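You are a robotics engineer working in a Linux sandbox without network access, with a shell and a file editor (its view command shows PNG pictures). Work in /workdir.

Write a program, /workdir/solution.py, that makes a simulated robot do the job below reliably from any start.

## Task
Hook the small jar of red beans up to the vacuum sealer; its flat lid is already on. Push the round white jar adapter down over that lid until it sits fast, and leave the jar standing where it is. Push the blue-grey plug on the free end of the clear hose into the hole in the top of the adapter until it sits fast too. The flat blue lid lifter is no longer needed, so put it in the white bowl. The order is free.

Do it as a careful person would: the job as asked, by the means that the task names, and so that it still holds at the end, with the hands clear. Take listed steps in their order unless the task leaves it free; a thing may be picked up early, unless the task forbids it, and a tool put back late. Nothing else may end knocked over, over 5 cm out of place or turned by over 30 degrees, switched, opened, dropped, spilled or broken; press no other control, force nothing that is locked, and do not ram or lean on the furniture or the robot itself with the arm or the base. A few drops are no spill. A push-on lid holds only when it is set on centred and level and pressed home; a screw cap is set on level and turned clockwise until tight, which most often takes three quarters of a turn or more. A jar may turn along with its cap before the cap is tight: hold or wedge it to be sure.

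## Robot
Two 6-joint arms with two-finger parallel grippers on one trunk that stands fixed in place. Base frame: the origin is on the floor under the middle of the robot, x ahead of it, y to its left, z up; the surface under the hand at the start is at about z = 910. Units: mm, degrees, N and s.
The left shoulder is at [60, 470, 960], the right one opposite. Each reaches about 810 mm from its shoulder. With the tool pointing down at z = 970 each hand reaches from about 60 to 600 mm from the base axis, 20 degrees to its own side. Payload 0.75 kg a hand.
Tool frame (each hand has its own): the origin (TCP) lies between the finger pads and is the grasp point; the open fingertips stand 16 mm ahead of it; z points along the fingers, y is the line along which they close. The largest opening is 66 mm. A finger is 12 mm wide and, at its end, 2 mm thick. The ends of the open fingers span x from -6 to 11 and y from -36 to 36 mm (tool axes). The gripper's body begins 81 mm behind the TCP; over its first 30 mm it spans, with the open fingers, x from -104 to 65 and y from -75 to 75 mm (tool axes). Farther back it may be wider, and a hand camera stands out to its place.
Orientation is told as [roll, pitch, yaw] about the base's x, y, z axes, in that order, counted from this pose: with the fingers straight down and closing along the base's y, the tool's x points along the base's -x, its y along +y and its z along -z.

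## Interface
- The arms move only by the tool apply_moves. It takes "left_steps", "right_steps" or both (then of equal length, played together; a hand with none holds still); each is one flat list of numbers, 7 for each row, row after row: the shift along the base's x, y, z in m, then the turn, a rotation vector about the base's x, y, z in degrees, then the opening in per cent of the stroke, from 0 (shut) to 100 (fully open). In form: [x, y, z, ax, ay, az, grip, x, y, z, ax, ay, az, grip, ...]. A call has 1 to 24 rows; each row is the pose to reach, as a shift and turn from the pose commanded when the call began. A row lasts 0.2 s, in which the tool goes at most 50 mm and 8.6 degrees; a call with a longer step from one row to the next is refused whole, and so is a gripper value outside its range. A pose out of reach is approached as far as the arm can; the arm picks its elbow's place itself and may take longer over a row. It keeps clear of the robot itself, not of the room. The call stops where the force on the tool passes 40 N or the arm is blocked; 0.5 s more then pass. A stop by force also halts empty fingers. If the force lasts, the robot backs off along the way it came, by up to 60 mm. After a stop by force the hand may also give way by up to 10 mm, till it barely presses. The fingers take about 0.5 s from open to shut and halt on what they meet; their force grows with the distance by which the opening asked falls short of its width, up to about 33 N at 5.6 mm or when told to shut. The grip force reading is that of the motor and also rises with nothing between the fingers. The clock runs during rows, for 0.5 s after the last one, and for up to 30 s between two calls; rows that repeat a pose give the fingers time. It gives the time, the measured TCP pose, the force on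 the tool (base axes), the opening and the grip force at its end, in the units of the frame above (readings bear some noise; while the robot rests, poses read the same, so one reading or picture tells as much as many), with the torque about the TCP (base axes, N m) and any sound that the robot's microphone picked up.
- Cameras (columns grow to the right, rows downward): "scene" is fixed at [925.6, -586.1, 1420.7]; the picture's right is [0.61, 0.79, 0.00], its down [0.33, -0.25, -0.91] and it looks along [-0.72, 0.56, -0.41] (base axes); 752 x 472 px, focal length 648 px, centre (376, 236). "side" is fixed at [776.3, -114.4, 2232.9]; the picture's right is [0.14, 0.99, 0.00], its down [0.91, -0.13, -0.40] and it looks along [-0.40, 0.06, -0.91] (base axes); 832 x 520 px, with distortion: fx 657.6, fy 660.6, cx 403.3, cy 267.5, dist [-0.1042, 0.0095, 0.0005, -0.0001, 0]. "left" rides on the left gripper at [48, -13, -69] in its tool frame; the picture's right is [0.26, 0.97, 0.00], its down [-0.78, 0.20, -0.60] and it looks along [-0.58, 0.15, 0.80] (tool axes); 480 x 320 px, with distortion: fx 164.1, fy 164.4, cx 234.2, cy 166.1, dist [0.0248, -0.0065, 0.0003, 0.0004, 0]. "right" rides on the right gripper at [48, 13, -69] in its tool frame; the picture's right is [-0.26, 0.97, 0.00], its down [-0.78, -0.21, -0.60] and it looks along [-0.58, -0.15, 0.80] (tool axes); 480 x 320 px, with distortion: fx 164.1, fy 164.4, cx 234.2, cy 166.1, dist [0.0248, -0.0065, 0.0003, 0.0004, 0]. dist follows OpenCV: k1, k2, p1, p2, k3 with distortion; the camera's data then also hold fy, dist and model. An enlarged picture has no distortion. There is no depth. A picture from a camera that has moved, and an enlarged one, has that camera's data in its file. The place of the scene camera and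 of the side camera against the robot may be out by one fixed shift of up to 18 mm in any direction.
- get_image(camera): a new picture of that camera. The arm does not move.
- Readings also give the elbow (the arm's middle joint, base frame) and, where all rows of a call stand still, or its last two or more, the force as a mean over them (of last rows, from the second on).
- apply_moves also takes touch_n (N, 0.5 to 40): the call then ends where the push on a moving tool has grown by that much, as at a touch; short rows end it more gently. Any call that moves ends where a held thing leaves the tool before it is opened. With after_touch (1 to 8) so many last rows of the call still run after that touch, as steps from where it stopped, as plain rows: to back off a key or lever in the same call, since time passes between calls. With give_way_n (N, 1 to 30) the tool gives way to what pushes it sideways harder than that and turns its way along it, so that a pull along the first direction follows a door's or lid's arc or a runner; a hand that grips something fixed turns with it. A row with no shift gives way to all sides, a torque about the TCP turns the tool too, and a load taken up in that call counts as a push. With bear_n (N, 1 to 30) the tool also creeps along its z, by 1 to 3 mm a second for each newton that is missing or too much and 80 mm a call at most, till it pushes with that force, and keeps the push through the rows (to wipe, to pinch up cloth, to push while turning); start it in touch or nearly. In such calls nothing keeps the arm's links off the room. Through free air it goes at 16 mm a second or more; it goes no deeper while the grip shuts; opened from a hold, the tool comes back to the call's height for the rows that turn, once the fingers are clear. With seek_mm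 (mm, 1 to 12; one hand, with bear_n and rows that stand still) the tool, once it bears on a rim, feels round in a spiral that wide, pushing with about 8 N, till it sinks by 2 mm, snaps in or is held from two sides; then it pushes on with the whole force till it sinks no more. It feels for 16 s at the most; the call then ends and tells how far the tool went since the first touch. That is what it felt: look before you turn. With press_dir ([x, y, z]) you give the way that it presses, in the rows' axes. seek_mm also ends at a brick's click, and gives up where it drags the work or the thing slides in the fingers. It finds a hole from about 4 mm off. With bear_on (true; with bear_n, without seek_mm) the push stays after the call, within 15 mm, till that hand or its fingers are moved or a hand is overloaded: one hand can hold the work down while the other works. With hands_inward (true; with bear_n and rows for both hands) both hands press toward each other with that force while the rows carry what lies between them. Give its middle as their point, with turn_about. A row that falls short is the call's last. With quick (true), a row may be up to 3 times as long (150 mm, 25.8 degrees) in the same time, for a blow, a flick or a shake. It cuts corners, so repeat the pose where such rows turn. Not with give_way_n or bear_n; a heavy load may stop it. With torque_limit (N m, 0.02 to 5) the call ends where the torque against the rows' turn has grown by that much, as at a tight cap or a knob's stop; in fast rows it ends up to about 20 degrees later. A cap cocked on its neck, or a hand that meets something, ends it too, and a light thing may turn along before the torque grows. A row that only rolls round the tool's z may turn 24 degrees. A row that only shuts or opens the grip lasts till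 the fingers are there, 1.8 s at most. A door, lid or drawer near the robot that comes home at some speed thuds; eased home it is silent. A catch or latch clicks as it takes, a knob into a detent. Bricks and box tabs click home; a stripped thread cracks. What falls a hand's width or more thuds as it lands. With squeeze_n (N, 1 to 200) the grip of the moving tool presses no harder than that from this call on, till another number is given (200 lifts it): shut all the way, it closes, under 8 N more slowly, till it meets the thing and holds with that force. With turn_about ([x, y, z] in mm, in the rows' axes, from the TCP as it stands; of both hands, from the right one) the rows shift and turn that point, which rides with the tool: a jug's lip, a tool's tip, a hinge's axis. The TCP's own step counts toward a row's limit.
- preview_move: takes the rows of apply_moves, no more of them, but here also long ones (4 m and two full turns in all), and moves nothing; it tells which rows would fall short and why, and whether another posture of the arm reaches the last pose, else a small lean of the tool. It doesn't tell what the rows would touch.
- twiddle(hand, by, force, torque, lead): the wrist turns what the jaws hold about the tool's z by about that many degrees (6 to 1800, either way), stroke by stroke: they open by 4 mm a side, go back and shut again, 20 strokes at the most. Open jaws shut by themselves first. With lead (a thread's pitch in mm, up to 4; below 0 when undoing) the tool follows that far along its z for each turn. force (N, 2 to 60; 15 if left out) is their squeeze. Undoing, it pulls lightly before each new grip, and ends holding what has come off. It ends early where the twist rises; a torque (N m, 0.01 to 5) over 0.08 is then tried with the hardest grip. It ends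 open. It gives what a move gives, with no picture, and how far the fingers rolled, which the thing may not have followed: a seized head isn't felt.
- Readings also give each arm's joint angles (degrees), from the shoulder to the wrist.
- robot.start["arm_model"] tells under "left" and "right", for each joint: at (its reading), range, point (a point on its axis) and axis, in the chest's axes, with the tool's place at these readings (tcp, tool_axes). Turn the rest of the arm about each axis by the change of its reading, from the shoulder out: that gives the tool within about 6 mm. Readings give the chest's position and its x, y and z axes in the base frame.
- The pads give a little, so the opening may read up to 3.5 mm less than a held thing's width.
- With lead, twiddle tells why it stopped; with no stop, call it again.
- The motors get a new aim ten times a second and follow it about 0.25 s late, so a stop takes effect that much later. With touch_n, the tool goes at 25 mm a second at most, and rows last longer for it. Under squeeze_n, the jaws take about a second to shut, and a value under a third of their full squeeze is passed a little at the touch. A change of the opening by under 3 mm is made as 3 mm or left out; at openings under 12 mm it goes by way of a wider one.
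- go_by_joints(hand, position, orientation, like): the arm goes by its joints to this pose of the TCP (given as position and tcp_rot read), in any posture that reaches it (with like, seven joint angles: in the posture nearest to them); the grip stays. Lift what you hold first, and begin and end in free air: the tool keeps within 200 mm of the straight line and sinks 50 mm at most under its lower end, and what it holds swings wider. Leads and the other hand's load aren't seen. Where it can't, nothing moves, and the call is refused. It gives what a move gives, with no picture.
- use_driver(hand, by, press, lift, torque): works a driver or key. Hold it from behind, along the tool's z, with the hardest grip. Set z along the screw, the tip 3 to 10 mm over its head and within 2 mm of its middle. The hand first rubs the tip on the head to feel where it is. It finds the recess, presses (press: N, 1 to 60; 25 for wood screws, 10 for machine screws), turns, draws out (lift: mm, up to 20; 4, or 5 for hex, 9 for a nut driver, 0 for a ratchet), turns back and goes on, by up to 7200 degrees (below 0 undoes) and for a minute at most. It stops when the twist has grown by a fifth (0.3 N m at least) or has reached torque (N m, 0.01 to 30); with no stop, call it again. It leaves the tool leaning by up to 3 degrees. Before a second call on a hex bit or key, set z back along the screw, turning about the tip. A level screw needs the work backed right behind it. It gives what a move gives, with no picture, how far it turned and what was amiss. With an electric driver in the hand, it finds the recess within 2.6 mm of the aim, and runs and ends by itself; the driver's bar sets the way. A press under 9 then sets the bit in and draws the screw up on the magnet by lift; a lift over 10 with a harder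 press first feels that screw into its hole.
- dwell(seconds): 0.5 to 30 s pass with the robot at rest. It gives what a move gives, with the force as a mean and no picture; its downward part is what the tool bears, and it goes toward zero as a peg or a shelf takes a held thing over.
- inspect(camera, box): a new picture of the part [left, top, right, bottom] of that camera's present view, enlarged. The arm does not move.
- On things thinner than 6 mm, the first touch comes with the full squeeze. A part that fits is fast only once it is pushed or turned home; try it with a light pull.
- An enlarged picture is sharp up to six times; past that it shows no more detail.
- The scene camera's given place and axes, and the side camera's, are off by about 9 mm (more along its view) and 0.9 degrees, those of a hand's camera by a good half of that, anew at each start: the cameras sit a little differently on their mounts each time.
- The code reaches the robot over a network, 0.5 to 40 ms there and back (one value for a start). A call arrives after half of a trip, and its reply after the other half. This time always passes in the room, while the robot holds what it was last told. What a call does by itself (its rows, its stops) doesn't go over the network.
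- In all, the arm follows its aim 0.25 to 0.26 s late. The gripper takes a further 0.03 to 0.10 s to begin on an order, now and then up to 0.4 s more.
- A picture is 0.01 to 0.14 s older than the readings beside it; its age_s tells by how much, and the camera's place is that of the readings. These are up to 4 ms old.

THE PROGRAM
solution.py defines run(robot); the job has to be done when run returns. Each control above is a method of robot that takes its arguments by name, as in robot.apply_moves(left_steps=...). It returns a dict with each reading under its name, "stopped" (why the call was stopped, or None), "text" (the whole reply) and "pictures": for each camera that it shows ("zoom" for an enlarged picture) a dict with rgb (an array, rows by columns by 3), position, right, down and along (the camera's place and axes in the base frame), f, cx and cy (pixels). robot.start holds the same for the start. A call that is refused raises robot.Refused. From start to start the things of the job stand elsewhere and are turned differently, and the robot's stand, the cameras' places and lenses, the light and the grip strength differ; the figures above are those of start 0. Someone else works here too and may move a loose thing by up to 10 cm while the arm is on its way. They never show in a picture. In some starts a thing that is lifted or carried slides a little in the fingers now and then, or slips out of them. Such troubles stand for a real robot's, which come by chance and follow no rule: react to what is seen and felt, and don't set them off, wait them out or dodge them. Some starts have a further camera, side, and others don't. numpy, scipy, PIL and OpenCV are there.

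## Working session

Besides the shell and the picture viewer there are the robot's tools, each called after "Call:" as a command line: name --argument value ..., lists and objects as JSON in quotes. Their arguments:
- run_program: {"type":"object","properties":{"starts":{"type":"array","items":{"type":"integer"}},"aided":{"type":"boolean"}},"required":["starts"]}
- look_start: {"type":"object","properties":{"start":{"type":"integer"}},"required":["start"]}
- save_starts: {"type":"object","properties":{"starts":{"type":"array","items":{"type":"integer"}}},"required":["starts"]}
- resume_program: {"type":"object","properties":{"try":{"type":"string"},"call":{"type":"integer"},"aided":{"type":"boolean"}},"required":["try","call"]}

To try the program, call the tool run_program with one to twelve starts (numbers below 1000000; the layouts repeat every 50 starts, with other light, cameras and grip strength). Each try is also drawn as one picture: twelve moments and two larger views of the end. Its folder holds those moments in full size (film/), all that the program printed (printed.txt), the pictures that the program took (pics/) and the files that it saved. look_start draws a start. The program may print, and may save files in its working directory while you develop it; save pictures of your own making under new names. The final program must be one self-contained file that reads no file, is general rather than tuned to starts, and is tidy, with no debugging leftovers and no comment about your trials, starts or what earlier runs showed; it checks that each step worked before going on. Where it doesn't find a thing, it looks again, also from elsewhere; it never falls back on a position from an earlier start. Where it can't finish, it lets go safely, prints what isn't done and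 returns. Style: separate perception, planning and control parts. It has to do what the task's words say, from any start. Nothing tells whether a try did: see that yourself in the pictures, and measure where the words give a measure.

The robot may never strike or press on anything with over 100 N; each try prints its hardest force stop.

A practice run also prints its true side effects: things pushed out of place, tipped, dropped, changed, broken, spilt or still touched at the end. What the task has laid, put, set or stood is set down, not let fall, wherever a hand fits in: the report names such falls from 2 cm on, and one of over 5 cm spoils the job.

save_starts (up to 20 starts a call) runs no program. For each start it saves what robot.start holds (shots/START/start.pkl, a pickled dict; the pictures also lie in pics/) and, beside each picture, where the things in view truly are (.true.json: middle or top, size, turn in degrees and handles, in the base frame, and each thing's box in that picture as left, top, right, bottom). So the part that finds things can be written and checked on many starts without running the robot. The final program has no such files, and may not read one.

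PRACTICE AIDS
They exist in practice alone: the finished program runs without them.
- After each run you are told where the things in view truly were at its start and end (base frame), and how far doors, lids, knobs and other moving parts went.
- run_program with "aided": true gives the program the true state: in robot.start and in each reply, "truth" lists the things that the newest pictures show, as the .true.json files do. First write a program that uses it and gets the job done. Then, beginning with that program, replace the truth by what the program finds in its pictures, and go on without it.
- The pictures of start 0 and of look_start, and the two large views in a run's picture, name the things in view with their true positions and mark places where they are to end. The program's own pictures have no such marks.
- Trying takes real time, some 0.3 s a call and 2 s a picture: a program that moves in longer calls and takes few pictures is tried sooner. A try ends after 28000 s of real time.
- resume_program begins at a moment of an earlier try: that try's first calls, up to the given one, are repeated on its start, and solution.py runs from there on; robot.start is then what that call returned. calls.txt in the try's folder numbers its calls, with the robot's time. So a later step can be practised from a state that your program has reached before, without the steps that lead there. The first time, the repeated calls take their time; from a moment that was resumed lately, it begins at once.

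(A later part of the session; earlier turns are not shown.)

```bash
cd /workdir && cat src/p1_fit.py src/p2_models.py
```

```text
# ------------------------------------------------- perception: contour fitting

class View:
    """An undistorted picture with its camera."""

    def __init__(self, rgb, f, centre, pose):
        self.rgb, self.f, self.centre, self.pose = rgb, f, np.array(centre, float), pose
        self.size = np.array(rgb.shape[1::-1])
        self.hidden = np.zeros(rgb.shape[:2], np.uint8)
        self.light = np.log(rgb.astype(np.float32) + 12)
        self._edge_maps = {}

    @classmethod
    def of(cls, picture):
        axes = np.column_stack([picture["right"], picture["down"], picture["along"]])
        return cls(picture["rgb"], picture["f"], (picture["cx"], picture["cy"]),
                   Pose(picture["position"], Rotation.from_matrix(axes).as_matrix()))

    def copy(self):
        view = View(self.rgb, self.f, self.centre, self.pose)
        view.hidden = self.hidden.copy()
        return view

    def shrunk(self, factor):
        if factor > 0.9:
            return self
        small = cv2.resize(self.rgb, None, fx=factor, fy=factor, interpolation=cv2.INTER_AREA)
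        view = View(small, self.f * factor, (self.centre + 0.5) * factor - 0.5, self.pose)
        view.hidden = cv2.resize(self.hidden, small.shape[1::-1], interpolation=cv2.INTER_NEAREST)
        return view

    def project(self, points):
        local = (np.asarray(points, float) - self.pose.p) @ self.pose.R
        return self.centre + self.f * local[..., :2] / np.maximum(local[..., 2:], 1.0)

    def depth(self, points):
        return (np.asarray(points, float) - self.pose.p) @ self.pose.axis

    def ray(self, pixel):
        return unit(self.pose.R @ np.append((np.asarray(pixel) - self.centre) / self.f, 1))

    def on_plane(self, pixel, height):
        ray = self.ray(pixel)
        return self.pose.p + ray * (height - self.pose.p[2]) / min(ray[2], -1e-3)

    def shows(self, pixels):
        """Which pixels lie in the picture and are not covered."""
        inside = np.all((pixels > 2) & (pixels < self.size - 3), axis=-1)
        at = np.clip(pixels, 0, self.size - 1).astype(int)
        return inside & (self.hidden[at[..., 1], at[..., 0]] == 0)

    def cover(self, points, margin=3):
        """Marks the convex solid with these corners as hiding what lies behind it."""
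        points = points[self.depth(points) > 3]
        if len(points) > 2:
            hull = cv2.convexHull(np.clip(self.project(points), -2e4, 2e4).astype(np.int32))
            cv2.fillConvexPoly(self.hidden, hull, 1)
            cv2.polylines(self.hidden, [hull], True, 1, 2 * margin)

    def sample(self, image, pixels):
        pixels = pixels.astype(np.float32)
        return cv2.remap(image, pixels[..., 0], pixels[..., 1], cv2.INTER_LINEAR,
                         borderMode=cv2.BORDER_REPLICATE)

    def edge_maps(self, cue, blur):
        """Edge evidence for 16 directions of the outward normal, widened to about blur pixels."""
        if (cue, blur) not in self._edge_maps:
            smooth = cv2.GaussianBlur(self.light, (0, 0), 0.6 + 0.25 * blur)
            gy, gx = np.gradient(smooth, axis=(0, 1))
            maps = []
            for k in range(16):
                c, s = np.float32(np.cos(k * np.pi / 8)), np.float32(np.sin(k * np.pi / 8))
                found = edge_evidence(c * gx + s * gy, c * gy - s * gx, cue)
                found = cv2.dilate(found, np.ones((blur | 1, blur | 1), np.uint8))
                found -= 0.8 * cv2.blur(found, (6 * blur + 7,) * 2)
                found[self.hidden > 0] = 0.08
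                maps.append(np.pad(found[1:-1, 1:-1], 1, constant_values=0.08))
            self._edge_maps[cue, blur] = np.array(maps)
        return self._edge_maps[cue, blur]


def redness(light):
    return light[..., 0] - light[..., 1] - np.abs(light[..., 1] - light[..., 2])


def blueness(light):
    return (light[..., 1] + light[..., 2]) / 2 - light[..., 0]


def edge_strength(slope, cue):
    """How well a colour slope (outward, per pixel) suits a thing with this look."""
    if cue == "dark":
        return slope.mean(-1)
    if cue in ("blue", "on blue"):
        return (3.0 if cue == "blue" else -3.0) * (slope[..., 0] - slope[..., 2]) + 0.15 * np.abs(slope.mean(-1))
    return np.sqrt(np.mean(slope ** 2, axis=-1))


def edge_evidence(across, along, cue):
    """0 to 1: a clear edge that runs in the expected direction."""
    strength = edge_strength(across, cue) - 1.5 * np.abs(edge_strength(along, cue))
    strength = np.maximum(strength - 0.002, 0)
    return strength / (strength + 0.012)


class Part:
    """A convex piece of a thing, or a mark on it. Its outline counts where keep(points, camera) holds.

    Of blue pieces only their common silhouette counts."""

    def __init__(self, corners, cue="any", keep=None, mark=False, weight=1.0):
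        self.corners = np.asarray(corners, float)
        self.cue, self.keep, self.mark, self.weight = cue, keep, mark, weight
        self.height = self.corners[:, 2].mean()


def lathe(profile, count=72):
    """Corners of the solid of revolution through these (radius, height) pairs."""
    return loft([(r, r, z) for r, z in profile], count)


def loft(sections, count=32, squareness=2.0):
    """Corners of a solid along z through these (half x, half y, z) superellipses."""
    angles = np.linspace(0, 2 * np.pi, count, endpoint=False)
    ring = np.column_stack([np.cos(angles), np.sin(angles)])
    ring /= np.linalg.norm(ring, squareness, axis=1, keepdims=True)
    return np.concatenate([np.column_stack([ring * [x, y], np.full(count, z)]) for x, y, z in sections])


def box(xs, ys, zs):
    return np.array([[x, y, z] for x in xs for y in ys for z in zs], float)


class Outline:
    """Points on the visible contours of a model (parts stacked along its z) in one view."""

    def __init__(self, view, model, pose, spacing=4.0):
        eye = pose.inverse().at(view.pose.p)
        hulls, pieces = [], []
        for part in model:
            corners = pose.at(part.corners)
            pixels = view.project(corners)
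            order = cv2.convexHull(pixels.astype(np.float32), returnPoints=False)[:, 0]
            hulls.append(pixels[order])
            if len(order) < 3 or view.depth(corners).min() < 5:
                pieces.append((np.zeros((0, 3)), np.zeros((0, 2))))
            else:
                pieces.append(self._walk(part.corners[order], pixels[order], view.depth(corners[order]), spacing))
        points, normals, cues, weights, owners = [], [], [], [], []
        for index, (part, (local, normal)) in enumerate(zip(model, pieces)):
            pixels = view.project(pose.at(local))
            seen = np.ones(len(local), bool) if part.keep is None else part.keep(local, eye)
            for other, hull in zip(model, hulls):
                in_front = (other.height - part.height) * (eye[2] - part.height) > 0
                if (in_front and not (part.mark or other.mark)) or (part.cue == "blue" and other is not part):
                    seen &= ~self._inside(hull, pixels)
            points.append(local[seen])
            normals.append(normal[seen])
            cues += [part.cue] * seen.sum()
            weights += [part.weight] * seen.sum()
            owners += [index] * seen.sum()
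        self.points = pose.at(np.concatenate(points))
        self.normals, self.cues = np.concatenate(normals), np.array(cues)
        self.weights, self.owners = np.array(weights), np.array(owners)
        self.pixels = view.project(self.points)

    @staticmethod
    def _walk(corners, pixels, depths, spacing):
        sides = np.roll(pixels, -1, 0) - pixels
        lengths = np.linalg.norm(sides, axis=1) + 1e-9
        ends = np.cumsum(lengths)
        count = int(np.clip(ends[-1] / spacing, 12, 400))
        steps = (np.arange(count) + 0.5) * ends[-1] / count
        side = np.searchsorted(ends, steps)
        share = 1 - (ends[side] - steps) / lengths[side]
        after = (side + 1) % len(corners)
        share = (share / depths[after] / (share / depths[after] + (1 - share) / depths[side]))[:, None]
        normals = sides[side, ::-1] * [1, -1] / lengths[side, None]
        return corners[side] * (1 - share) + corners[after] * share, normals

    @staticmethod
    def _inside(hull, pixels):
        sides = np.roll(hull, -1, 0) - hull
        normals = sides[:, ::-1] * [1, -1] / (np.linalg.norm(sides, axis=1)[:, None] + 1e-9)
        return np.all(pixels @ normals.T - np.sum(hull * normals, axis=1) < 1.0, axis=1)


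def rate_shifts(view, model, pose, shifts, blur):
    """Edge evidence for the model at each of these shifts from its pose."""
    outline = Outline(view, model, pose)
    if len(outline.points) < 8:
        return np.zeros(len(shifts))
    pick = np.unique(np.linspace(0, len(outline.points) - 1, 140).astype(int))
    bins = np.round(np.arctan2(outline.normals[pick, 1], outline.normals[pick, 0]) * 8 / np.pi).astype(int) % 16
    pixels = np.clip(np.round(view.project(outline.points[pick] + shifts[:, None])), 0, view.size - 1).astype(int)
    total = np.zeros(len(shifts))
    for cue in set(outline.cues[pick]):
        of = outline.cues[pick] == cue
        total += view.edge_maps(cue, blur)[bins[of], pixels[:, of, 1], pixels[:, of, 0]] @ outline.weights[pick][of]
    return total / outline.weights[pick].sum()


def edge_profiles(view, outline, reach):
    """Edge evidence and strength along each contour point's normal, every half pixel."""
    offsets = np.arange(-reach - 0.5, reach + 0.6, 0.5)
    smooth = cv2.GaussianBlur(view.light, (0, 0), 0.8)
    centres = outline.pixels[:, None] + offsets[None, :, None] * outline.normals[:, None]
    tangents = outline.normals[:, None, ::-1] * [1, -1]
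    strips = [view.sample(smooth, centres + k * tangents) for k in (-1.5, 0, 1.5)]
    mean = sum(strips) / 3
    across, along = mean[:, 2:] - mean[:, :-2], (strips[2] - strips[0])[:, 1:-1] / 3
    evidence, strength = np.zeros(across.shape[:2]), np.zeros(across.shape[:2])
    for cue in set(outline.cues):
        of = outline.cues == cue
        evidence[of] = edge_evidence(across[of], along[of], cue)
        strength[of] = edge_strength(across[of] * np.exp(mean[of, 1:-1].mean(-1, keepdims=True) / 1.5), cue)
    return offsets[1:-1], evidence * view.shows(centres[:, 1:-1]), strength


class Fit:
    """A fitted pose, the share of its outline that lies on edges and the share that is in view."""

    def __init__(self, pose, support=0.0, seen=0.0, spread=None):
        self.pose, self.support, self.seen, self.spread = pose, support, seen, spread


def refine(view, model, pose, prior, sigmas, reach=6.0):
    """Pulls the model onto the nearby edges; sigmas (mm in base axes, degrees in its own) tie it to the prior."""
    axes = block_diag(np.eye(3), prior.R)
    stiffness = axes @ np.diag(1 / np.square(sigmas)) @ axes.T
    fit = Fit(pose)
    for tolerance in np.array([0.6, 0.45, 0.3, 0.2, 0.12, 0.1]) * reach + 0.3:
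        outline = Outline(view, model, pose)
        seen = view.shows(outline.pixels)
        if seen.sum() < 12:
            return Fit(pose)
        offsets, evidence, strength = edge_profiles(view, outline, int(2.5 * tolerance) + 2)
        left, middle, right = strength[:, :-2], strength[:, 1:-1], strength[:, 2:]
        peaks = evidence[:, 1:-1] * ((middle >= left) & (middle > right)) * seen[:, None]
        places = offsets[1:-1] + 0.25 * np.clip((right - left) / np.maximum(2 * middle - left - right, 1e-9), -1, 1)
        arms = outline.points - pose.p
        nudges = [np.broadcast_to(e, arms.shape) for e in np.eye(3)] + [np.radians(np.cross(e, arms)) for e in np.eye(3)]
        slopes = np.column_stack([np.sum((view.project(outline.points + 0.01 * n) - outline.pixels) * outline.normals, 1)
                                  for n in nudges]) / 0.01
        drift = np.concatenate([pose.p - prior.p, turn_vector(pose.R @ prior.R.T)])
        step, rows = np.zeros(6), np.arange(len(arms))
        for _ in range(5):
            likeness = peaks * np.exp(-0.5 * ((places - (slopes @ step)[:, None]) / tolerance) ** 2)
            best = likeness.argmax(1)
            weights = likeness[rows, best] * outline.weights * 0.3 / tolerance ** 2
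            information = slopes.T @ (slopes * weights[:, None]) + stiffness
            step = np.linalg.solve(information, slopes.T @ (weights * places[rows, best]) - stiffness @ drift)
        pose = pose.moved(step[:3], step[3:])
        support = np.minimum(likeness[rows, best] / 0.5, 1) @ outline.weights / outline.weights[seen].sum()
        fit = Fit(pose, support, seen.mean(), np.linalg.inv(information))
    return fit


def blue_spill(view, model, pose):
    """The share of a blue thing's outline beyond which the picture goes on just as blue."""
    outline = Outline(view, model, pose)
    step = outline.normals * max(1.5 * view.f / view.depth(pose.p), 3)
    probes = (outline.pixels + np.multiply.outer([-1, 1], step))[:, (outline.cues == "blue") & view.shows(outline.pixels + step)]
    if probes.shape[1] < 12:
        return 0.0
    inside, outside = view.sample(blueness(view.light), probes)
    return np.mean(outside > 0.7 * np.median(inside) + 0.3 * np.median(outside))


def locate(view, model, priors, sigmas, across, deep, tries=4):
    """Best fit within `across` mm sideways and `deep` mm along the line of sight of any prior pose."""
    corners = np.concatenate([part.corners for part in model])
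    middle = corners.mean(0)
    sight = priors[0].at(middle) - view.pose.p
    if sight @ view.pose.axis < 10:
        return Fit(priors[0])
    extent = np.ptp(view.project(priors[0].at(corners)), axis=0).max()
    small = view.shrunk(110 / extent)
    shrink = small.f / view.f
    pixel = (sight @ view.pose.axis) / small.f
    side = unit(np.cross(sight, view.pose.R[:, 1]))
    count = int(np.clip(across / (2 * pixel), 1, 24))
    blur = int(np.clip(1.4 * across / count / pixel, 3, 7))
    layers = int(np.clip(deep / norm(sight) * extent * shrink / 4 + 0.7, 0, 6))
    steps = np.arange(-count, count + 1) * across / count
    depths = np.arange(-layers, layers + 1) * deep / max(layers, 1)
    a, b, c = (g.reshape(-1, 1) for g in np.meshgrid(steps, steps, depths))
    shifts = a * side + b * np.cross(unit(sight), side) + c * unit(sight)
    rated = np.array([rate_shifts(small, model, prior, shifts, blur) for prior in priors])
    fits = []
    for _ in range(tries):
        which, index = np.unravel_index(rated.argmax(), rated.shape)
        prior = priors[which]
        fit = refine(small, model, prior.moved(shifts[index]), prior, sigmas, reach=1.0 + blur)
        if shrink < 1:
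            fit = refine(view, model, fit.pose, prior, sigmas, reach=max(1.3 / shrink, 3.0))
        drift = (fit.pose.at(middle) - prior.at(middle)) / sigmas[:3]
        merit = fit.support * min(fit.seen + 0.3, 1) - blue_spill(view, model, fit.pose) - 0.04 * drift @ drift
        fits.append((merit, fit))
        near = np.hypot(a - a[index], b - b[index]) < 1.5 * blur * pixel
        rated[which, (near & (np.abs(c - c[index]) < 1.5 * deep / max(layers, 1)))[:, 0]] = -1
    return max(fits, key=lambda entry: entry[0])[1]


# --------------------------------------------------- perception: thing models

KNOB_TOP, RECESS_FLOOR = 52.0, 46.7
HOLE = Pose([0, 0, RECESS_FLOOR])
FINGERTIP = np.array([5.5, 0.0, 16.0])


def above(height):
    return lambda points, eye: points[:, 2] > height


def below(height):
    return lambda points, eye: points[:, 2] < height


def seen_from_above(height):
    return lambda points, eye: np.full(len(points), eye[2] > height)


def seen_in_recess(points, eye):
    """Whether a point on the floor of the adapter's recess shows over the rim."""
    at_rim = points + (eye - points) * (KNOB_TOP - RECESS_FLOOR) / max(eye[2] - RECESS_FLOOR, 1e-3)
    return np.hypot(at_rim[:, 0], at_rim[:, 1]) < 15.5


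def fingers(opening):
    wedge = np.concatenate([box([0.5, 10.5], [0, 2], [16]), box([-14, 17.3], [3.3, 16.7], [-20])])
    return [Part((wedge + [0, opening / 2, 0]) * [1, side, 1], "dark", above(-15)) for side in (-1, 1)]


def finger_solids(opening):
    solid = np.concatenate([box([0.5, 10.5], [0, 2], [16]), box([-22, 20], [4, 22], [-35]),
                            box([-29, 28], [6, 26], [-55])])
    return [(solid + [0, opening / 2, 0]) * [1, side, 1] for side in (-1, 1)]


class Kind:
    """What is known of one of the job's things: its shape, how it rests and its colour."""

    def __init__(self, name, model, radius, rest, least_support, rolls=(), colour=None, blob=0.0):
        self.name, self.model, self.radius, self.rest = name, model, radius, rest
        self.least_support, self.rolls, self.long = least_support, rolls, bool(rolls)
        self.colour, self.blob = colour, blob
        self.corners = np.concatenate([part.corners for part in model])
        self.middle = (self.corners.min(0) + self.corners.max(0)) / 2

    def placed(self, middle, axes):
        """The pose with these axes in which the thing's middle is at this point."""
        return Pose(middle - axes @ self.middle, axes)

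    def resting(self, point):
        """The poses in which the thing may rest on the table at this point."""
        turns = [lying(heading) @ about_z(roll) for roll in self.rolls for heading in range(0, 360, 12)]
        return [self.grounded(self.placed(point, axes)) for axes in turns or [np.eye(3)]]

    def grounded(self, pose, floor=TABLE):
        """The pose raised or lowered until the thing rests on a floor at this height."""
        bottom = pose.at(self.corners)[:, 2].min() if self.long else pose.at(self.middle)[2] - self.rest
        return pose.moved((floor - bottom) * UP)

    def strayed(self, pose, other):
        """Whether the thing lies quite differently in these two poses."""
        return norm(pose.at(self.middle) - other.at(self.middle)) > 32 or angle_between(pose.axis, other.axis) > 20

    def around(self, pose, angle):
        """The pose and, for a long thing, those up to this angle from it, on any side and either way round."""
        if not (self.long and angle):
            return [pose]
        return [self.placed(pose.at(self.middle), about_z(way + heading) @ pose.R @ about_z(roll))
                for way in (0, 180) for roll in self.rolls for heading in sorted(range(-angle, angle + 1, 12), key=abs)]


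ADAPTER = Kind("adapter", [
    Part(lathe([(44.3, 0), (45, 1.2), (45, 12.2), (44.5, 13.7)])),
    Part(lathe([(40.8, 14), (38.5, 25.5), (37.3, 27.1), (12, 37.5)]), keep=above(15.5)),
    Part(lathe([(12.9, 42), (20.4, 47), (21.5, 50), (21.2, 51.8)]), keep=above(43)),
    Part(lathe([(16.5, KNOB_TOP)]), keep=seen_from_above(60), mark=True, weight=0.5),
    Part(lathe([(3.5, RECESS_FLOOR)], 36), "dark", seen_in_recess, mark=True, weight=3.0),
], radius=45, rest=26, least_support=0.4)

JAR = Kind("jar", [
    Part(lathe([(33.4, -2.7), (33.4, -1), (32.4, 0)])),
    Part(lathe([(28.9, 0)]), mark=True, weight=0.3),
], radius=41, rest=123, least_support=0.5, colour=redness, blob=18)

CAPPED_JAR = Kind("jar with the adapter", ADAPTER.model, radius=45, rest=134, least_support=0.45,
                  colour=redness, blob=18)

BOWL = Kind("bowl", [
    Part(lathe([(34.4, 0), (34.4, 6)])),
    Part(lathe([(38.4, 8), (51.2, 18), (61.7, 30), (69.3, 44), (73.4, 58), (74.5, 67), (74, 68)]), keep=above(9)),
    Part(lathe([(73, 68)]), mark=True, weight=0.5),
], radius=75, rest=34, least_support=0.5)

LIFTER = Kind("lid lifter", [
    Part(loft([(4, 10.3, -59), (5.5, 11.8, -56.5), (5.5, 11.6, 33), (4, 10.5, 35)], squareness=4.7) + [5.5, 0, 0], "blue"),
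    Part(box([0, 3.2], [-16, 16], [34.2, 56]), "blue"),
    Part(box([0, 16], [-16, 16], [55.4, 59]), "blue", lambda points, eye: (points[:, 0] < 14) | (np.abs(points[:, 1]) > 13)),
    Part(box([16, 17.2], [-12, 12], [49, 58]), "on blue", lambda points, eye: np.full(len(points), eye[0] > 40), mark=True),
], radius=61, rest=8, least_support=0.55, rolls=(0, 90, 180, 270), colour=blueness, blob=20)

PLUG = Kind("plug", [
    Part(lathe([(2.3, 0), (2.7, 8.1)], 24), "blue", below(7)),
    Part(lathe([(4.8, 8.1), (4.8, 13)], 24), "blue", below(12)),
    Part(np.concatenate([lathe([(4.8, 13)], 16),
                         loft([(6.1, 8.5, 14.9), (6.1, 8.5, 37.3), (5, 7.4, 39)], squareness=3.7)]),
         "blue", lambda points, eye: np.hypot(points[:, 0], points[:, 1]) > 5.2),
], radius=22, rest=6, least_support=0.45, rolls=(0, 90), colour=blueness, blob=7)


# ---------------------------------------------- perception: where to look closer

WORK_AREA = np.array([[210.0, -460.0], [680.0, 480.0]])
CELL = 4.0


def likely_places(view, kind, area, count=3):
    """Points of the table within area ([low, high] corners) where the view suggests this thing."""
    xs, ys = (np.arange(low, high, CELL) for low, high in area.T)
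    height = TABLE + (min(kind.rest, 22) if kind.colour else kind.rest)
    grid = np.stack(np.meshgrid(xs, ys, [height], indexing="ij"), -1)[:, :, 0]
    seen = view.shows(view.project(grid)) & (view.depth(grid) > 30)
    if not seen.any():
        return []
    score = (colour_score if kind.colour else outline_score)(view, kind, grid, seen)
    score[~seen] = 0
    places = []
    while len(places) < count and score.max() > 0.05:
        places.append(grid[np.unravel_index(score.argmax(), score.shape)])
        score[np.linalg.norm(grid - places[-1], axis=-1) < max(kind.radius, 35)] = 0
    return places


def colour_score(view, kind, grid, seen):
    """How much more of the thing's colour a patch of its size has than every side of it."""
    colour = view.sample(kind.colour(view.light), view.project(grid))
    colour[~seen] = np.median(colour[seen])
    patch = cv2.GaussianBlur(colour, (0, 0), 0.7 * kind.blob / CELL)
    step = (1.5 * kind.radius + 5) / CELL
    around = [cv2.warpAffine(patch, np.array([[1, 0, step * np.cos(a)], [0, 1, step * np.sin(a)]]),
                             patch.shape[::-1], borderMode=cv2.BORDER_REFLECT)
              for a in np.arange(12) * np.pi / 6]
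    return patch - np.sort(around, axis=0)[-1 if kind is PLUG else -3]


def outline_score(view, kind, grid, seen):
    """Edge evidence for the thing's outline at every point, worked out tile by tile."""
    score = np.zeros(grid.shape[:2])
    tile = int(np.clip(np.median(view.depth(grid[seen])) / 8 / CELL, 12, 40))
    for i in range(0, grid.shape[0], tile):
        for j in range(0, grid.shape[1], tile):
            part = np.s_[i:i + tile, j:j + tile]
            if seen[part].any():
                points = grid[part][seen[part]]
                pose = kind.resting(points.mean(0))[0]
                rated = [rate_shifts(view, kind.model, pose, points - points.mean(0) + rise * UP, 3)
                         for rise in (-20, 0, 20)]
                score[part][seen[part]] = np.max(rated, axis=0)
    return score


def lifter_shows_in(view, bowl):
    """Whether a fair share of the inside of the bowl at this pose is strongly blue."""
    disc = np.concatenate([lathe([(radius, 35)], radius) for radius in range(6, 55, 6)])
    pixels = view.project(bowl.at(disc))[None]
    blue = view.sample(blueness(view.light), pixels)[view.shows(pixels)]
    dbg('blue share', np.percentile(blue, [25, 50, 80, 90, 95]).round(2).tolist() if len(blue) else None)  #dbg
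    return len(blue) > 100 and np.percentile(blue, 92) - np.percentile(blue, 25) > 0.4
```

```bash
cd /workdir && cat src/p3_eyes.py src/p4_plan.py | head -440
```

```text
# --------------------------------------------------------- perception: cameras

class Camera:
    """One of the robot's cameras. A hand's camera rides on that arm's tool."""

    def __init__(self, link, name):
        self.link, self.name, self.on_hand = link, name, name in SHOULDERS
        self.lens = link.first_pictures[name]
        self.size = np.array(self.lens["rgb"].shape[1::-1])
        self.mount = self.carrier().inverse() * View.of(self.lens).pose
        self.correction, self.best_support = Pose(), 0.6

    def carrier(self):
        return self.link.tool(self.name) if self.on_hand else Pose()

    def pose(self):
        return self.carrier() * self.correction * self.mount

    def raw_pixels(self, points):
        local = self.pose().inverse().at(points)
        plane = np.clip(local[:, :2] / np.maximum(local[:, 2:], 1.0), -1.6, 1.6)
        k1, k2 = self.lens.get("dist", (0, 0))[:2]
        square = np.sum(plane ** 2, axis=1, keepdims=True)
        return self.lens["f"] * plane * (1 + k1 * square + k2 * square ** 2) + [self.lens["cx"], self.lens["cy"]]

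    def enlarge(self, centre, half):
        centre = np.clip(centre, half, self.size - half)
        frame = [int(round(value)) for value in (*(centre - half), *(centre + half))]
        view = View.of(self.link.call("inspect", camera=self.name, box=frame)["pictures"]["zoom"])
        if self.on_hand:
            view.pose = self.carrier() * self.correction * self.link.reading(self.name).inverse() * view.pose
        return view

    def without_fingers(self, view):
        if self.on_hand:
            for solid in finger_solids(self.link.opening(self.name)):
                view.cover(self.carrier().at(solid), 4)
        return view

    def overview(self):
        return self.without_fingers(self.enlarge(self.size / 2, self.size / 2))

    def zoom(self, points, margin):
        """An enlarged view of these points and margin mm round them, or None if they are out of sight."""
        middle = self.pose().inverse().at(points.mean(0))
        pixels = self.raw_pixels(points)
        low, high = pixels.min(0), pixels.max(0)
        if middle[2] < 20 or np.any(high < 0) or np.any(low > self.size):
            return None
        spare = margin * self.lens["f"] * norm(middle) / middle[2] ** 2
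        low, high = np.maximum(low - spare, 0), np.minimum(high + spare, self.size)
        share = np.clip(np.max((high - low) / self.size), 1 / 6, 1)
        return self.without_fingers(self.enlarge((low + high) / 2, share * self.size / 2))

    def calibrate(self):
        """Finds how the camera sits on its mount from the look of the open fingers, until that is well known."""
        if self.best_support < 0.87:
            model, nominal = fingers(self.link.opening(self.name)), self.carrier() * self.correction
            view = self.enlarge(self.size / 2, self.size * 0.28)
            fit = locate(view, model, [nominal], [10, 10, 12, 0.4, 0.4, 0.4], 15, 18, tries=14)
            keep_fit(self, view, 'fingers', model, fit)  #dbg
            if fit.support > self.best_support + 0.03:
                self.correction, self.best_support = fit.pose.inverse() * nominal, fit.support
            dbg('mount', self.name, (fit.pose.inverse() * nominal).p, 'sup %.2f' % fit.support)  #dbg

    def fit(self, view, kind, priors, doubt, tilt=4.0):
        """The thing's fit within about `doubt` mm of one of the priors, or None if it is not there."""
        if view is None:
            return None
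        spin = 15.0 if kind.long else 0.01
        rise, deep = (min(doubt, 13), min(doubt, 24)) if self.on_hand else (doubt, 2 * doubt)
        fit = locate(view, kind.model, priors, [doubt, doubt, rise, tilt, tilt, spin], doubt, deep,
                     tries=14 + min(len(priors), 20) if self.on_hand and doubt > 12 else 5 + len(priors) // 10)
        keep_fit(self, view, kind.name, kind.model, fit)  #dbg
        return fit if fit.support > kind.least_support and fit.seen > 0.15 else None

    def measure(self, kind, priors, doubt, tilt=4.0):
        view = self.zoom(np.concatenate([prior.at(kind.corners) for prior in priors]), doubt + 5)
        return self.fit(view, kind, priors, doubt, 2 * tilt if kind.long else tilt)

    def search(self, kind, known):
        """Fits of the thing anywhere on the table, the best first; `known` things are passed over."""
        view = self.overview()
        for other, pose in known.items():
            if other is not kind:
                view.cover(pose.at(other.corners), int(8 * view.f / max(view.depth(pose.p), 100)))
        fits = []
        for place in likely_places(view, kind, WORK_AREA, 4):
            fit = self.measure(kind, kind.resting(place), 35, 4 if self.on_hand else 1.5)
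            if fit and fit.seen > 0.6:
                fits.append(fit)
                if fit.support > kind.least_support + 0.18:
                    break
        return sorted(fits, key=lambda fit: -fit.support)


# ------------------------------------------ perception: a held thing at its seat

class Seat:
    """Where a held thing goes on its base thing, and how deep it then sits.

    It is lined up within `tolerance` at each of the heights `stages`, then lowered through the heights
    `entry`, from which it may stray by `slack`."""

    def __init__(self, kind, base, point, depth, stages, entry, tolerance, slack):
        self.kind, self.base, self.frame, self.depth = kind, base, Pose(point), depth
        self.stages, self.entry, self.tolerance, self.slack = stages, entry, tolerance, slack

    def home(self, base_pose):
        """The pose of the thing once it is in."""
        return Pose(base_pose.at(self.frame.p) - self.depth * UP)


SEATS = {
    ADAPTER: Seat(ADAPTER, JAR, [0, 0, 0], 16.0, stages=(62, 24, 6), entry=(0, -2, -5, -9, -13, -17),
                  tolerance=0.8, slack=4.5),
    PLUG: Seat(PLUG, CAPPED_JAR, HOLE.p, 7.7, stages=(35, 14, 5), entry=(0, -1.5), tolerance=0.7, slack=1.4),
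}


def near_side(adapter, view):
    """Corners of the part of the adapter that hides what goes into its hole."""
    toward = unit(flat(adapter.inverse().at(view.pose.p)))
    ring = lathe([(21, RECESS_FLOOR), (21, KNOB_TOP), (30, 20)])
    return adapter.at(ring[ring @ toward > np.where(ring[:, 2] > RECESS_FLOOR, 16, 0)])


MODEL_SPREAD = np.diag([0.06, 0.06, 1.4, 0.2, 0.2, 0.2])


class Sighting:
    """A thing's pose in its seat's frame, with its covariance and the line of sight along which it was seen."""

    def __init__(self, pose, spread, sight=np.zeros(3)):
        self.pose, self.spread, self.sight = pose, spread, sight

    def blurred(self, share):
        """The same, unsure of the distance by this share of it."""
        along = np.append(share * self.sight, np.zeros(3))
        return Sighting(self.pose, self.spread + np.outer(along, along), self.sight)

    def crosses(self, other):
        """Whether the two were seen from clearly different sides and agree."""
        apart = self.pose.p - other.pose.p
        spread = sum(sighting.blurred(0.02).spread[:3, :3] for sighting in (self, other)) + np.eye(3)
        return 15 < angle_between(self.sight, other.sight) < 165 and apart @ np.linalg.solve(spread, apart) < 12


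class Witness:
    """A camera that watches a held thing come to its seat; it is at rest unless it rides with that thing."""

    def __init__(self, camera, seat, base_pose, rides):
        self.camera, self.seat, self.rides = camera, seat, rides
        self.base, self.known = Fit(base_pose), False
        self.overshoot = np.zeros(3)

    def report(self, gaps, doubt, fingers_at):
        """A sighting or None. `gaps` are the poses expected, `fingers_at` the fingers' solids in the thing's frame."""
        kind, base = self.seat.kind, self.seat.base
        gaps = [gap.moved(self.overshoot) for gap in gaps]
        expected = self.base.pose * self.seat.frame * gaps[0]
        base_doubt = min(doubt, 8) if self.known else 30
        view = self.camera.zoom(np.concatenate([expected.at(kind.corners), self.base.pose.at(base.corners)]),
                                max(doubt, base_doubt) + 4)
        if view is None:
            return None
        if not self._fit_base(view.copy(), expected, base_doubt, fingers_at):
            return None
        seat = self.base.pose * self.seat.frame
        expected = seat * gaps[0]
        for solid in fingers_at if doubt < 6 else ():
            if view.depth(expected.at(solid[:4].mean(0))) < view.depth(expected.at(GRIPS[kind].point)) - 2:
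                view.cover(expected.at(solid))
        if kind is PLUG:
            view.cover(near_side(self.base.pose, view), 1)
        fit = self.camera.fit(view, kind, [seat * gap for gap in gaps], doubt, tilt=2 + doubt / 3)
        if fit is None:
            return None
        return Sighting(seat.inverse() * fit.pose, fit.spread + self.base.spread + MODEL_SPREAD,
                        (fit.pose.at(kind.middle) - view.pose.p) @ seat.R)

    def learn(self, sighting, gap):
        """Notes by how much it misjudges the distance, given the gap found together with another witness."""
        along = unit(sighting.sight)
        self.overshoot = along * ((sighting.pose.p - gap.p) @ along)

    def rectified(self, sighting):
        return Sighting(sighting.pose.moved(-self.overshoot), sighting.spread, sighting.sight)

    def _fit_base(self, view, expected, doubt, fingers_at):
        """Tells whether the base is placed. A camera at rest keeps its last good fit while the base is hidden."""
        if self.known:
            for solid in (self.seat.kind.corners, *fingers_at):
                view.cover(expected.at(solid))
        fit = self.camera.fit(view, self.seat.base, [self.base.pose], doubt, 4 if self.camera.on_hand else 1)
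        if fit and (fit.seen > 0.75 or self.rides or not self.known):
            self.base, self.known = fit, True
        return bool(fit) if self.rides else self.known


def fuse(sightings):
    """The pose on which the sightings agree; one that is far off counts little."""
    first = sightings[0].pose
    gaps = [np.append(each.pose.p - first.p, turn_vector(each.pose.R @ first.R.T)) for each in sightings]
    sharpness = [np.linalg.inv(each.spread) for each in sightings]
    weights = np.ones(len(sightings))
    for _ in range(8):
        mean = np.linalg.solve(sum(w * s for w, s in zip(weights, sharpness)),
                               sum(w * s @ gap for w, s, gap in zip(weights, sharpness, gaps)))
        weights = [1 / (1 + (gap - mean) @ s @ (gap - mean) / 10) for s, gap in zip(sharpness, gaps)]
    return first.moved(mean[:3], mean[3:])


# --------------------------------------------------- planning: arm kinematics

UPPER_ARM, FOREARM, HAND = 306.0, 300.0, 200.0
FINGERS_DOWN = np.diag([-1.0, 1.0, -1.0])
WIDE_OPEN = 66.0
MARGIN = 4.0

# Waist, shoulder lean, elbow bend, forearm roll, wrist pitch, hand roll. The lean keeps the elbow
# from swinging out behind the robot, the pitch keeps the wrist away from its singular posture.
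JOINT_LIMITS = np.array([[-110, -15, 24, -150, 20, -160], [110, 78, 150, 150, 119, 160]], float)
JOINT_COMFORT = np.array([[-80, -5, 45, -50, 40, -70], [80, 60, 135, 50, 108, 70]], float)


def tool_axes(heading, tilt):
    """Fingers leaning from straight down toward this heading, with the hand camera on the near side."""
    return about_z(heading) @ about_y(-tilt) @ FINGERS_DOWN


def tool_with(local, point, axes):
    """The tool pose with these axes that has its point `local` at `point`."""
    return Pose(point - axes @ local, axes)


def backed(tool, distance):
    return tool.moved(-distance * tool.axis)


def joints_of(side, tool):
    wrist = tool.p - HAND * tool.axis - SHOULDERS[side]
    span = np.clip(norm(wrist), 20, UPPER_ARM + FOREARM - 0.01)
    lean = angle_between(UP, wrist) - np.degrees(
        np.arccos((UPPER_ARM ** 2 + span ** 2 - FOREARM ** 2) / (2 * UPPER_ARM * span)))
    bend = np.degrees(np.arccos((span ** 2 - UPPER_ARM ** 2 - FOREARM ** 2) / (2 * UPPER_ARM * FOREARM)))
    hand = (about_z(heading_of(wrist)) @ about_y(lean + bend)).T @ tool.R
    return np.array([heading_of(wrist), lean, bend, *np.degrees([
        np.arctan2(hand[1, 2], hand[0, 2]), np.arccos(np.clip(hand[2, 2], -1, 1)), np.arctan2(hand[2, 1], -hand[2, 0])])])


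def arm_plane(side, tool):
    return about_z(heading_of(backed(tool, HAND).p - SHOULDERS[side]))


def elbow_of(side, joints):
    return SHOULDERS[side] + UPPER_ARM * (about_z(joints[0]) @ about_y(joints[1]))[:, 2]


def tool_of(side, joints):
    forearm = about_z(joints[0]) @ about_y(joints[1] + joints[2])
    axes = forearm @ about_z(joints[3]) @ about_y(joints[4]) @ about_z(joints[5])
    return Pose(elbow_of(side, joints) + FOREARM * forearm[:, 2] + HAND * axes[:, 2], axes)


def strain(side, tool):
    """0 for an easy posture, about 1 for each joint at its limit, infinite beyond."""
    joints = joints_of(side, tool)
    used = np.maximum((joints - JOINT_COMFORT) / (JOINT_LIMITS - JOINT_COMFORT), 0)
    return float(np.sum(used ** 2)) if used.max() <= 1 else np.inf


def home(side):
    return Pose(SHOULDERS[side] + [260, 0, 210], FINGERS_DOWN)


# -------------------------------------------------------- planning: collisions

def filled_box(xs, ys, zs):
    return box(*(np.linspace(low, high, int((high - low) / 26) + 2) for low, high in (xs, ys, zs)))


GRIPPER_BODY = np.concatenate([
    filled_box((-20, 20), (-76, 76), (-97, -72)),
    filled_box((20, 63), (-28, 28), (-97, -72)),
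    filled_box((-121, 6), (-28, 28), (-134, -92)),
    lathe([(35, z) for z in range(-230, -120, 25)], 8),
])


def arm_points(side, tool, opening):
    """Points on the fingers, and points on the rest of the gripper and the forearm."""
    solids = finger_solids(opening)
    tips = np.concatenate(solids + [(solid[:4] + solid[4:8]) / 2 for solid in solids])
    forearm = np.linspace(backed(tool, HAND).p, elbow_of(side, joints_of(side, tool)), 8)
    return tool.at(tips), np.concatenate([tool.at(GRIPPER_BODY), forearm - 35 * UP, forearm + 35 * UP])


class Layout(dict):
    """The poses in which the job's things are believed to be, by their kinds."""

    def __missing__(self, kind):
        raise Trouble(f"the {kind.name} was not found")

    def with_pose(self, kind, pose):
        return Layout({**self, kind: pose})

    def capped(self, pose):
        """The layout once the adapter sits on the jar in this pose."""
        rest = {kind: self[kind] for kind in self if kind not in (JAR, ADAPTER)}
        return Layout({**rest, CAPPED_JAR: pose})

    def obstacles(self, without):
        """Upright rings as rows of x, y, inner radius, outer radius, bottom and top."""
        rings = []
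        for kind, pose in self.items():
            if kind in without:
                continue
            top, centre = pose.at(kind.corners)[:, 2].max(), pose.at(kind.middle)[:2]
            if kind is LIFTER:
                rings += [[*pose.at([0, 0, z])[:2], 0, 18, 0, top] for z in range(-44, 45, 22)]
            elif kind is ADAPTER:
                rings += [[*centre, 0, 22, 0, top], [*centre, 0, 45, 0, top - 18]]
            elif kind is JAR:
                rings += [[*centre, 0, 36, 0, top], [*centre, 0, 41, 0, top - 26]]
            elif kind is CAPPED_JAR:
                rings += [[*centre, 0, 22, 0, top], [*centre, 0, 45, top - 52, top - 18], [*centre, 0, 41, 0, top - 52]]
            else:
                rings.append([*centre, 70 * (kind is BOWL), kind.radius, 0, top])
        return np.array(rings).reshape(-1, 6)

    def gap(self, points, without=()):
        """Least distance of these points from any thing."""
        rings, heights = self.obstacles(without), points[:, 2:]
        radii = np.linalg.norm(points[:, None, :2] - rings[:, :2], axis=-1)
        aside = np.maximum(np.maximum(rings[:, 2] - radii, radii - rings[:, 3]), 0)
        beyond = np.maximum(np.maximum(rings[:, 4] - heights, heights - rings[:, 5]), 0)
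        return np.hypot(aside, beyond).min(initial=999)

    def clearance(self, side, tool, opening, touching=(), without=()):
        """Least distance of the arm from the table and the things, but of the fingers from those they touch."""
        tips, body = arm_points(side, tool, opening)
        return min(self.gap(tips, [*touching, *without]), self.gap(body, without), 1.5 * (body[:, 2].min() - TABLE) - 10)

    def cost(self, side, tools, opening, touching=(), without=()):
        """How awkward the worst of these tool poses is; infinite if one is out of reach or too near something."""
        worst = max(strain(side, tool) for tool in tools)
        if worst == np.inf:
            return worst
        room = min(self.clearance(side, tool, opening, touching, without) for tool in tools)
        return worst + (max(45 - room, 0) / 20) ** 2 + (max(17 - room, 0) / 4) ** 2 if room > MARGIN else np.inf


# ----------------------------------------------------------- planning: grasps

class Grip:
    """Where a thing is taken, and its grasps: (awkwardness, tool pose in the thing's grip frame)."""

    def __init__(self, point, widths, opening, grasps):
        self.point, self.widths, self.opening, self.grasps = np.array(point, float), widths, opening, grasps


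def round_knob():
    return [(0.0, tool_with([3.5, 0, 4], np.zeros(3), tool_axes(heading, tilt)))
            for heading in range(-105, 106, 15) for tilt in (20, 32, 44, 56)]


def across_bar(offsets, skews, opening):
    """Grasps across a bar that lies along x, with the lower fingertip just over the table."""
    grasps = []
    for heading, skew, lean, roll, offset in itertools.product((0, 180), skews, range(-30, 51, 10), (0, -12, 12), offsets):
        axes = about_z(skew) @ turn([roll, 0, 0]) @ tool_axes(heading, lean)
        lowest = (box([-5, 5], [-opening / 2, opening / 2], [0]) @ axes.T)[:, 2].min()
        awkward = 1.4 * (roll != 0) + 0.8 * (skew != 0) + 0.4 * (lean > 30) + abs(offset) / 50
        grasps.append((awkward, tool_with(FINGERTIP, np.array([offset, 0, max(-lowest - 5.5, -4.5)]), axes)))
    return grasps


GRIPS = {
    ADAPTER: Grip([0, 0, 50], (38, 45), WIDE_OPEN, round_knob()),
    LIFTER: Grip([5.5, 0, 0], (8, 27), 46.0, across_bar((0, -30, 18), (0,), 46.0)),
    PLUG: Grip([0, 0, 29], (9.5, 21), 34.0, across_bar((0, 4, -7), (0, -15, 15), 34.0)),
}
STANDOFFS = (110.0, 45.0, 16.0)


def levelled(kind, pose):
    """The pose of a thing at rest, rid of the tilt that its measurement has."""
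    point = GRIPS[kind].point if kind in GRIPS else kind.middle
    axes = np.eye(3)
    if kind.long:
        axes = lying(heading_of(pose.axis))
        axes = axes @ about_z(90 * round(heading_of(axes.T @ pose.R[:, 0]) / 90))
    return tool_with(point, pose.at(point), axes)


def grip_frame(kind, pose):
    return Pose(pose.at(GRIPS[kind].point), about_z(heading_of(pose.axis) if kind.long else 0))


def hold_of(kind, tool, pose):
    """How the thing sits in the tool once gripped: between the pads, and a long thing squared to them."""
    hold, point = tool.inverse() * pose, GRIPS[kind].point
    axes = hold.R
    if kind.long:
        face = axes[:, np.abs(axes[1, :2]).argmax()]
        axes = turn_between(face, [0, np.sign(face[1]), 0]) @ axes
    return tool_with(point, hold.at(point) * [1, 0, 1], axes)


class Goal:
    """Poses in which a thing may end, the things that the fingers then come near, and what a hold costs there."""

    def __init__(self, poses, near=(), sides=("left", "right"), hold_cost=lambda hold: 0.0, final=True):
        self.poses, self.near, self.sides, self.hold_cost, self.final = poses, near, sides, hold_cost, final


class Transfer:
    """One hand's way to take a thing (grasp, in its grip frame) to an end pose."""

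    def __init__(self, side, grasp, end, final, cost):
        self.side, self.grasp, self.end, self.final, self.cost = side, grasp, end, final, cost


def best_end(layout, kind, side, hold, goal, now):
    """The goal pose, and its cost, that suits a thing held at `hold` in the tool, which is at `now`."""
    best, least = None, np.inf
    for end in goal.poses:
        tool = end * hold.inverse()
        turned = (norm(turn_vector(tool.R @ now.R.T)) / 130) ** 2
        if turned + strain(side, tool) < least:
            cost = turned + layout.cost(side, [tool, tool.moved(60 * UP)], GRIPS[kind].opening, goal.near, [kind])
            if cost < least:
                best, least = end, cost
    return best, least


def possible_picks(layout, kind, sides=("left", "right"), most_awkward=np.inf):
```

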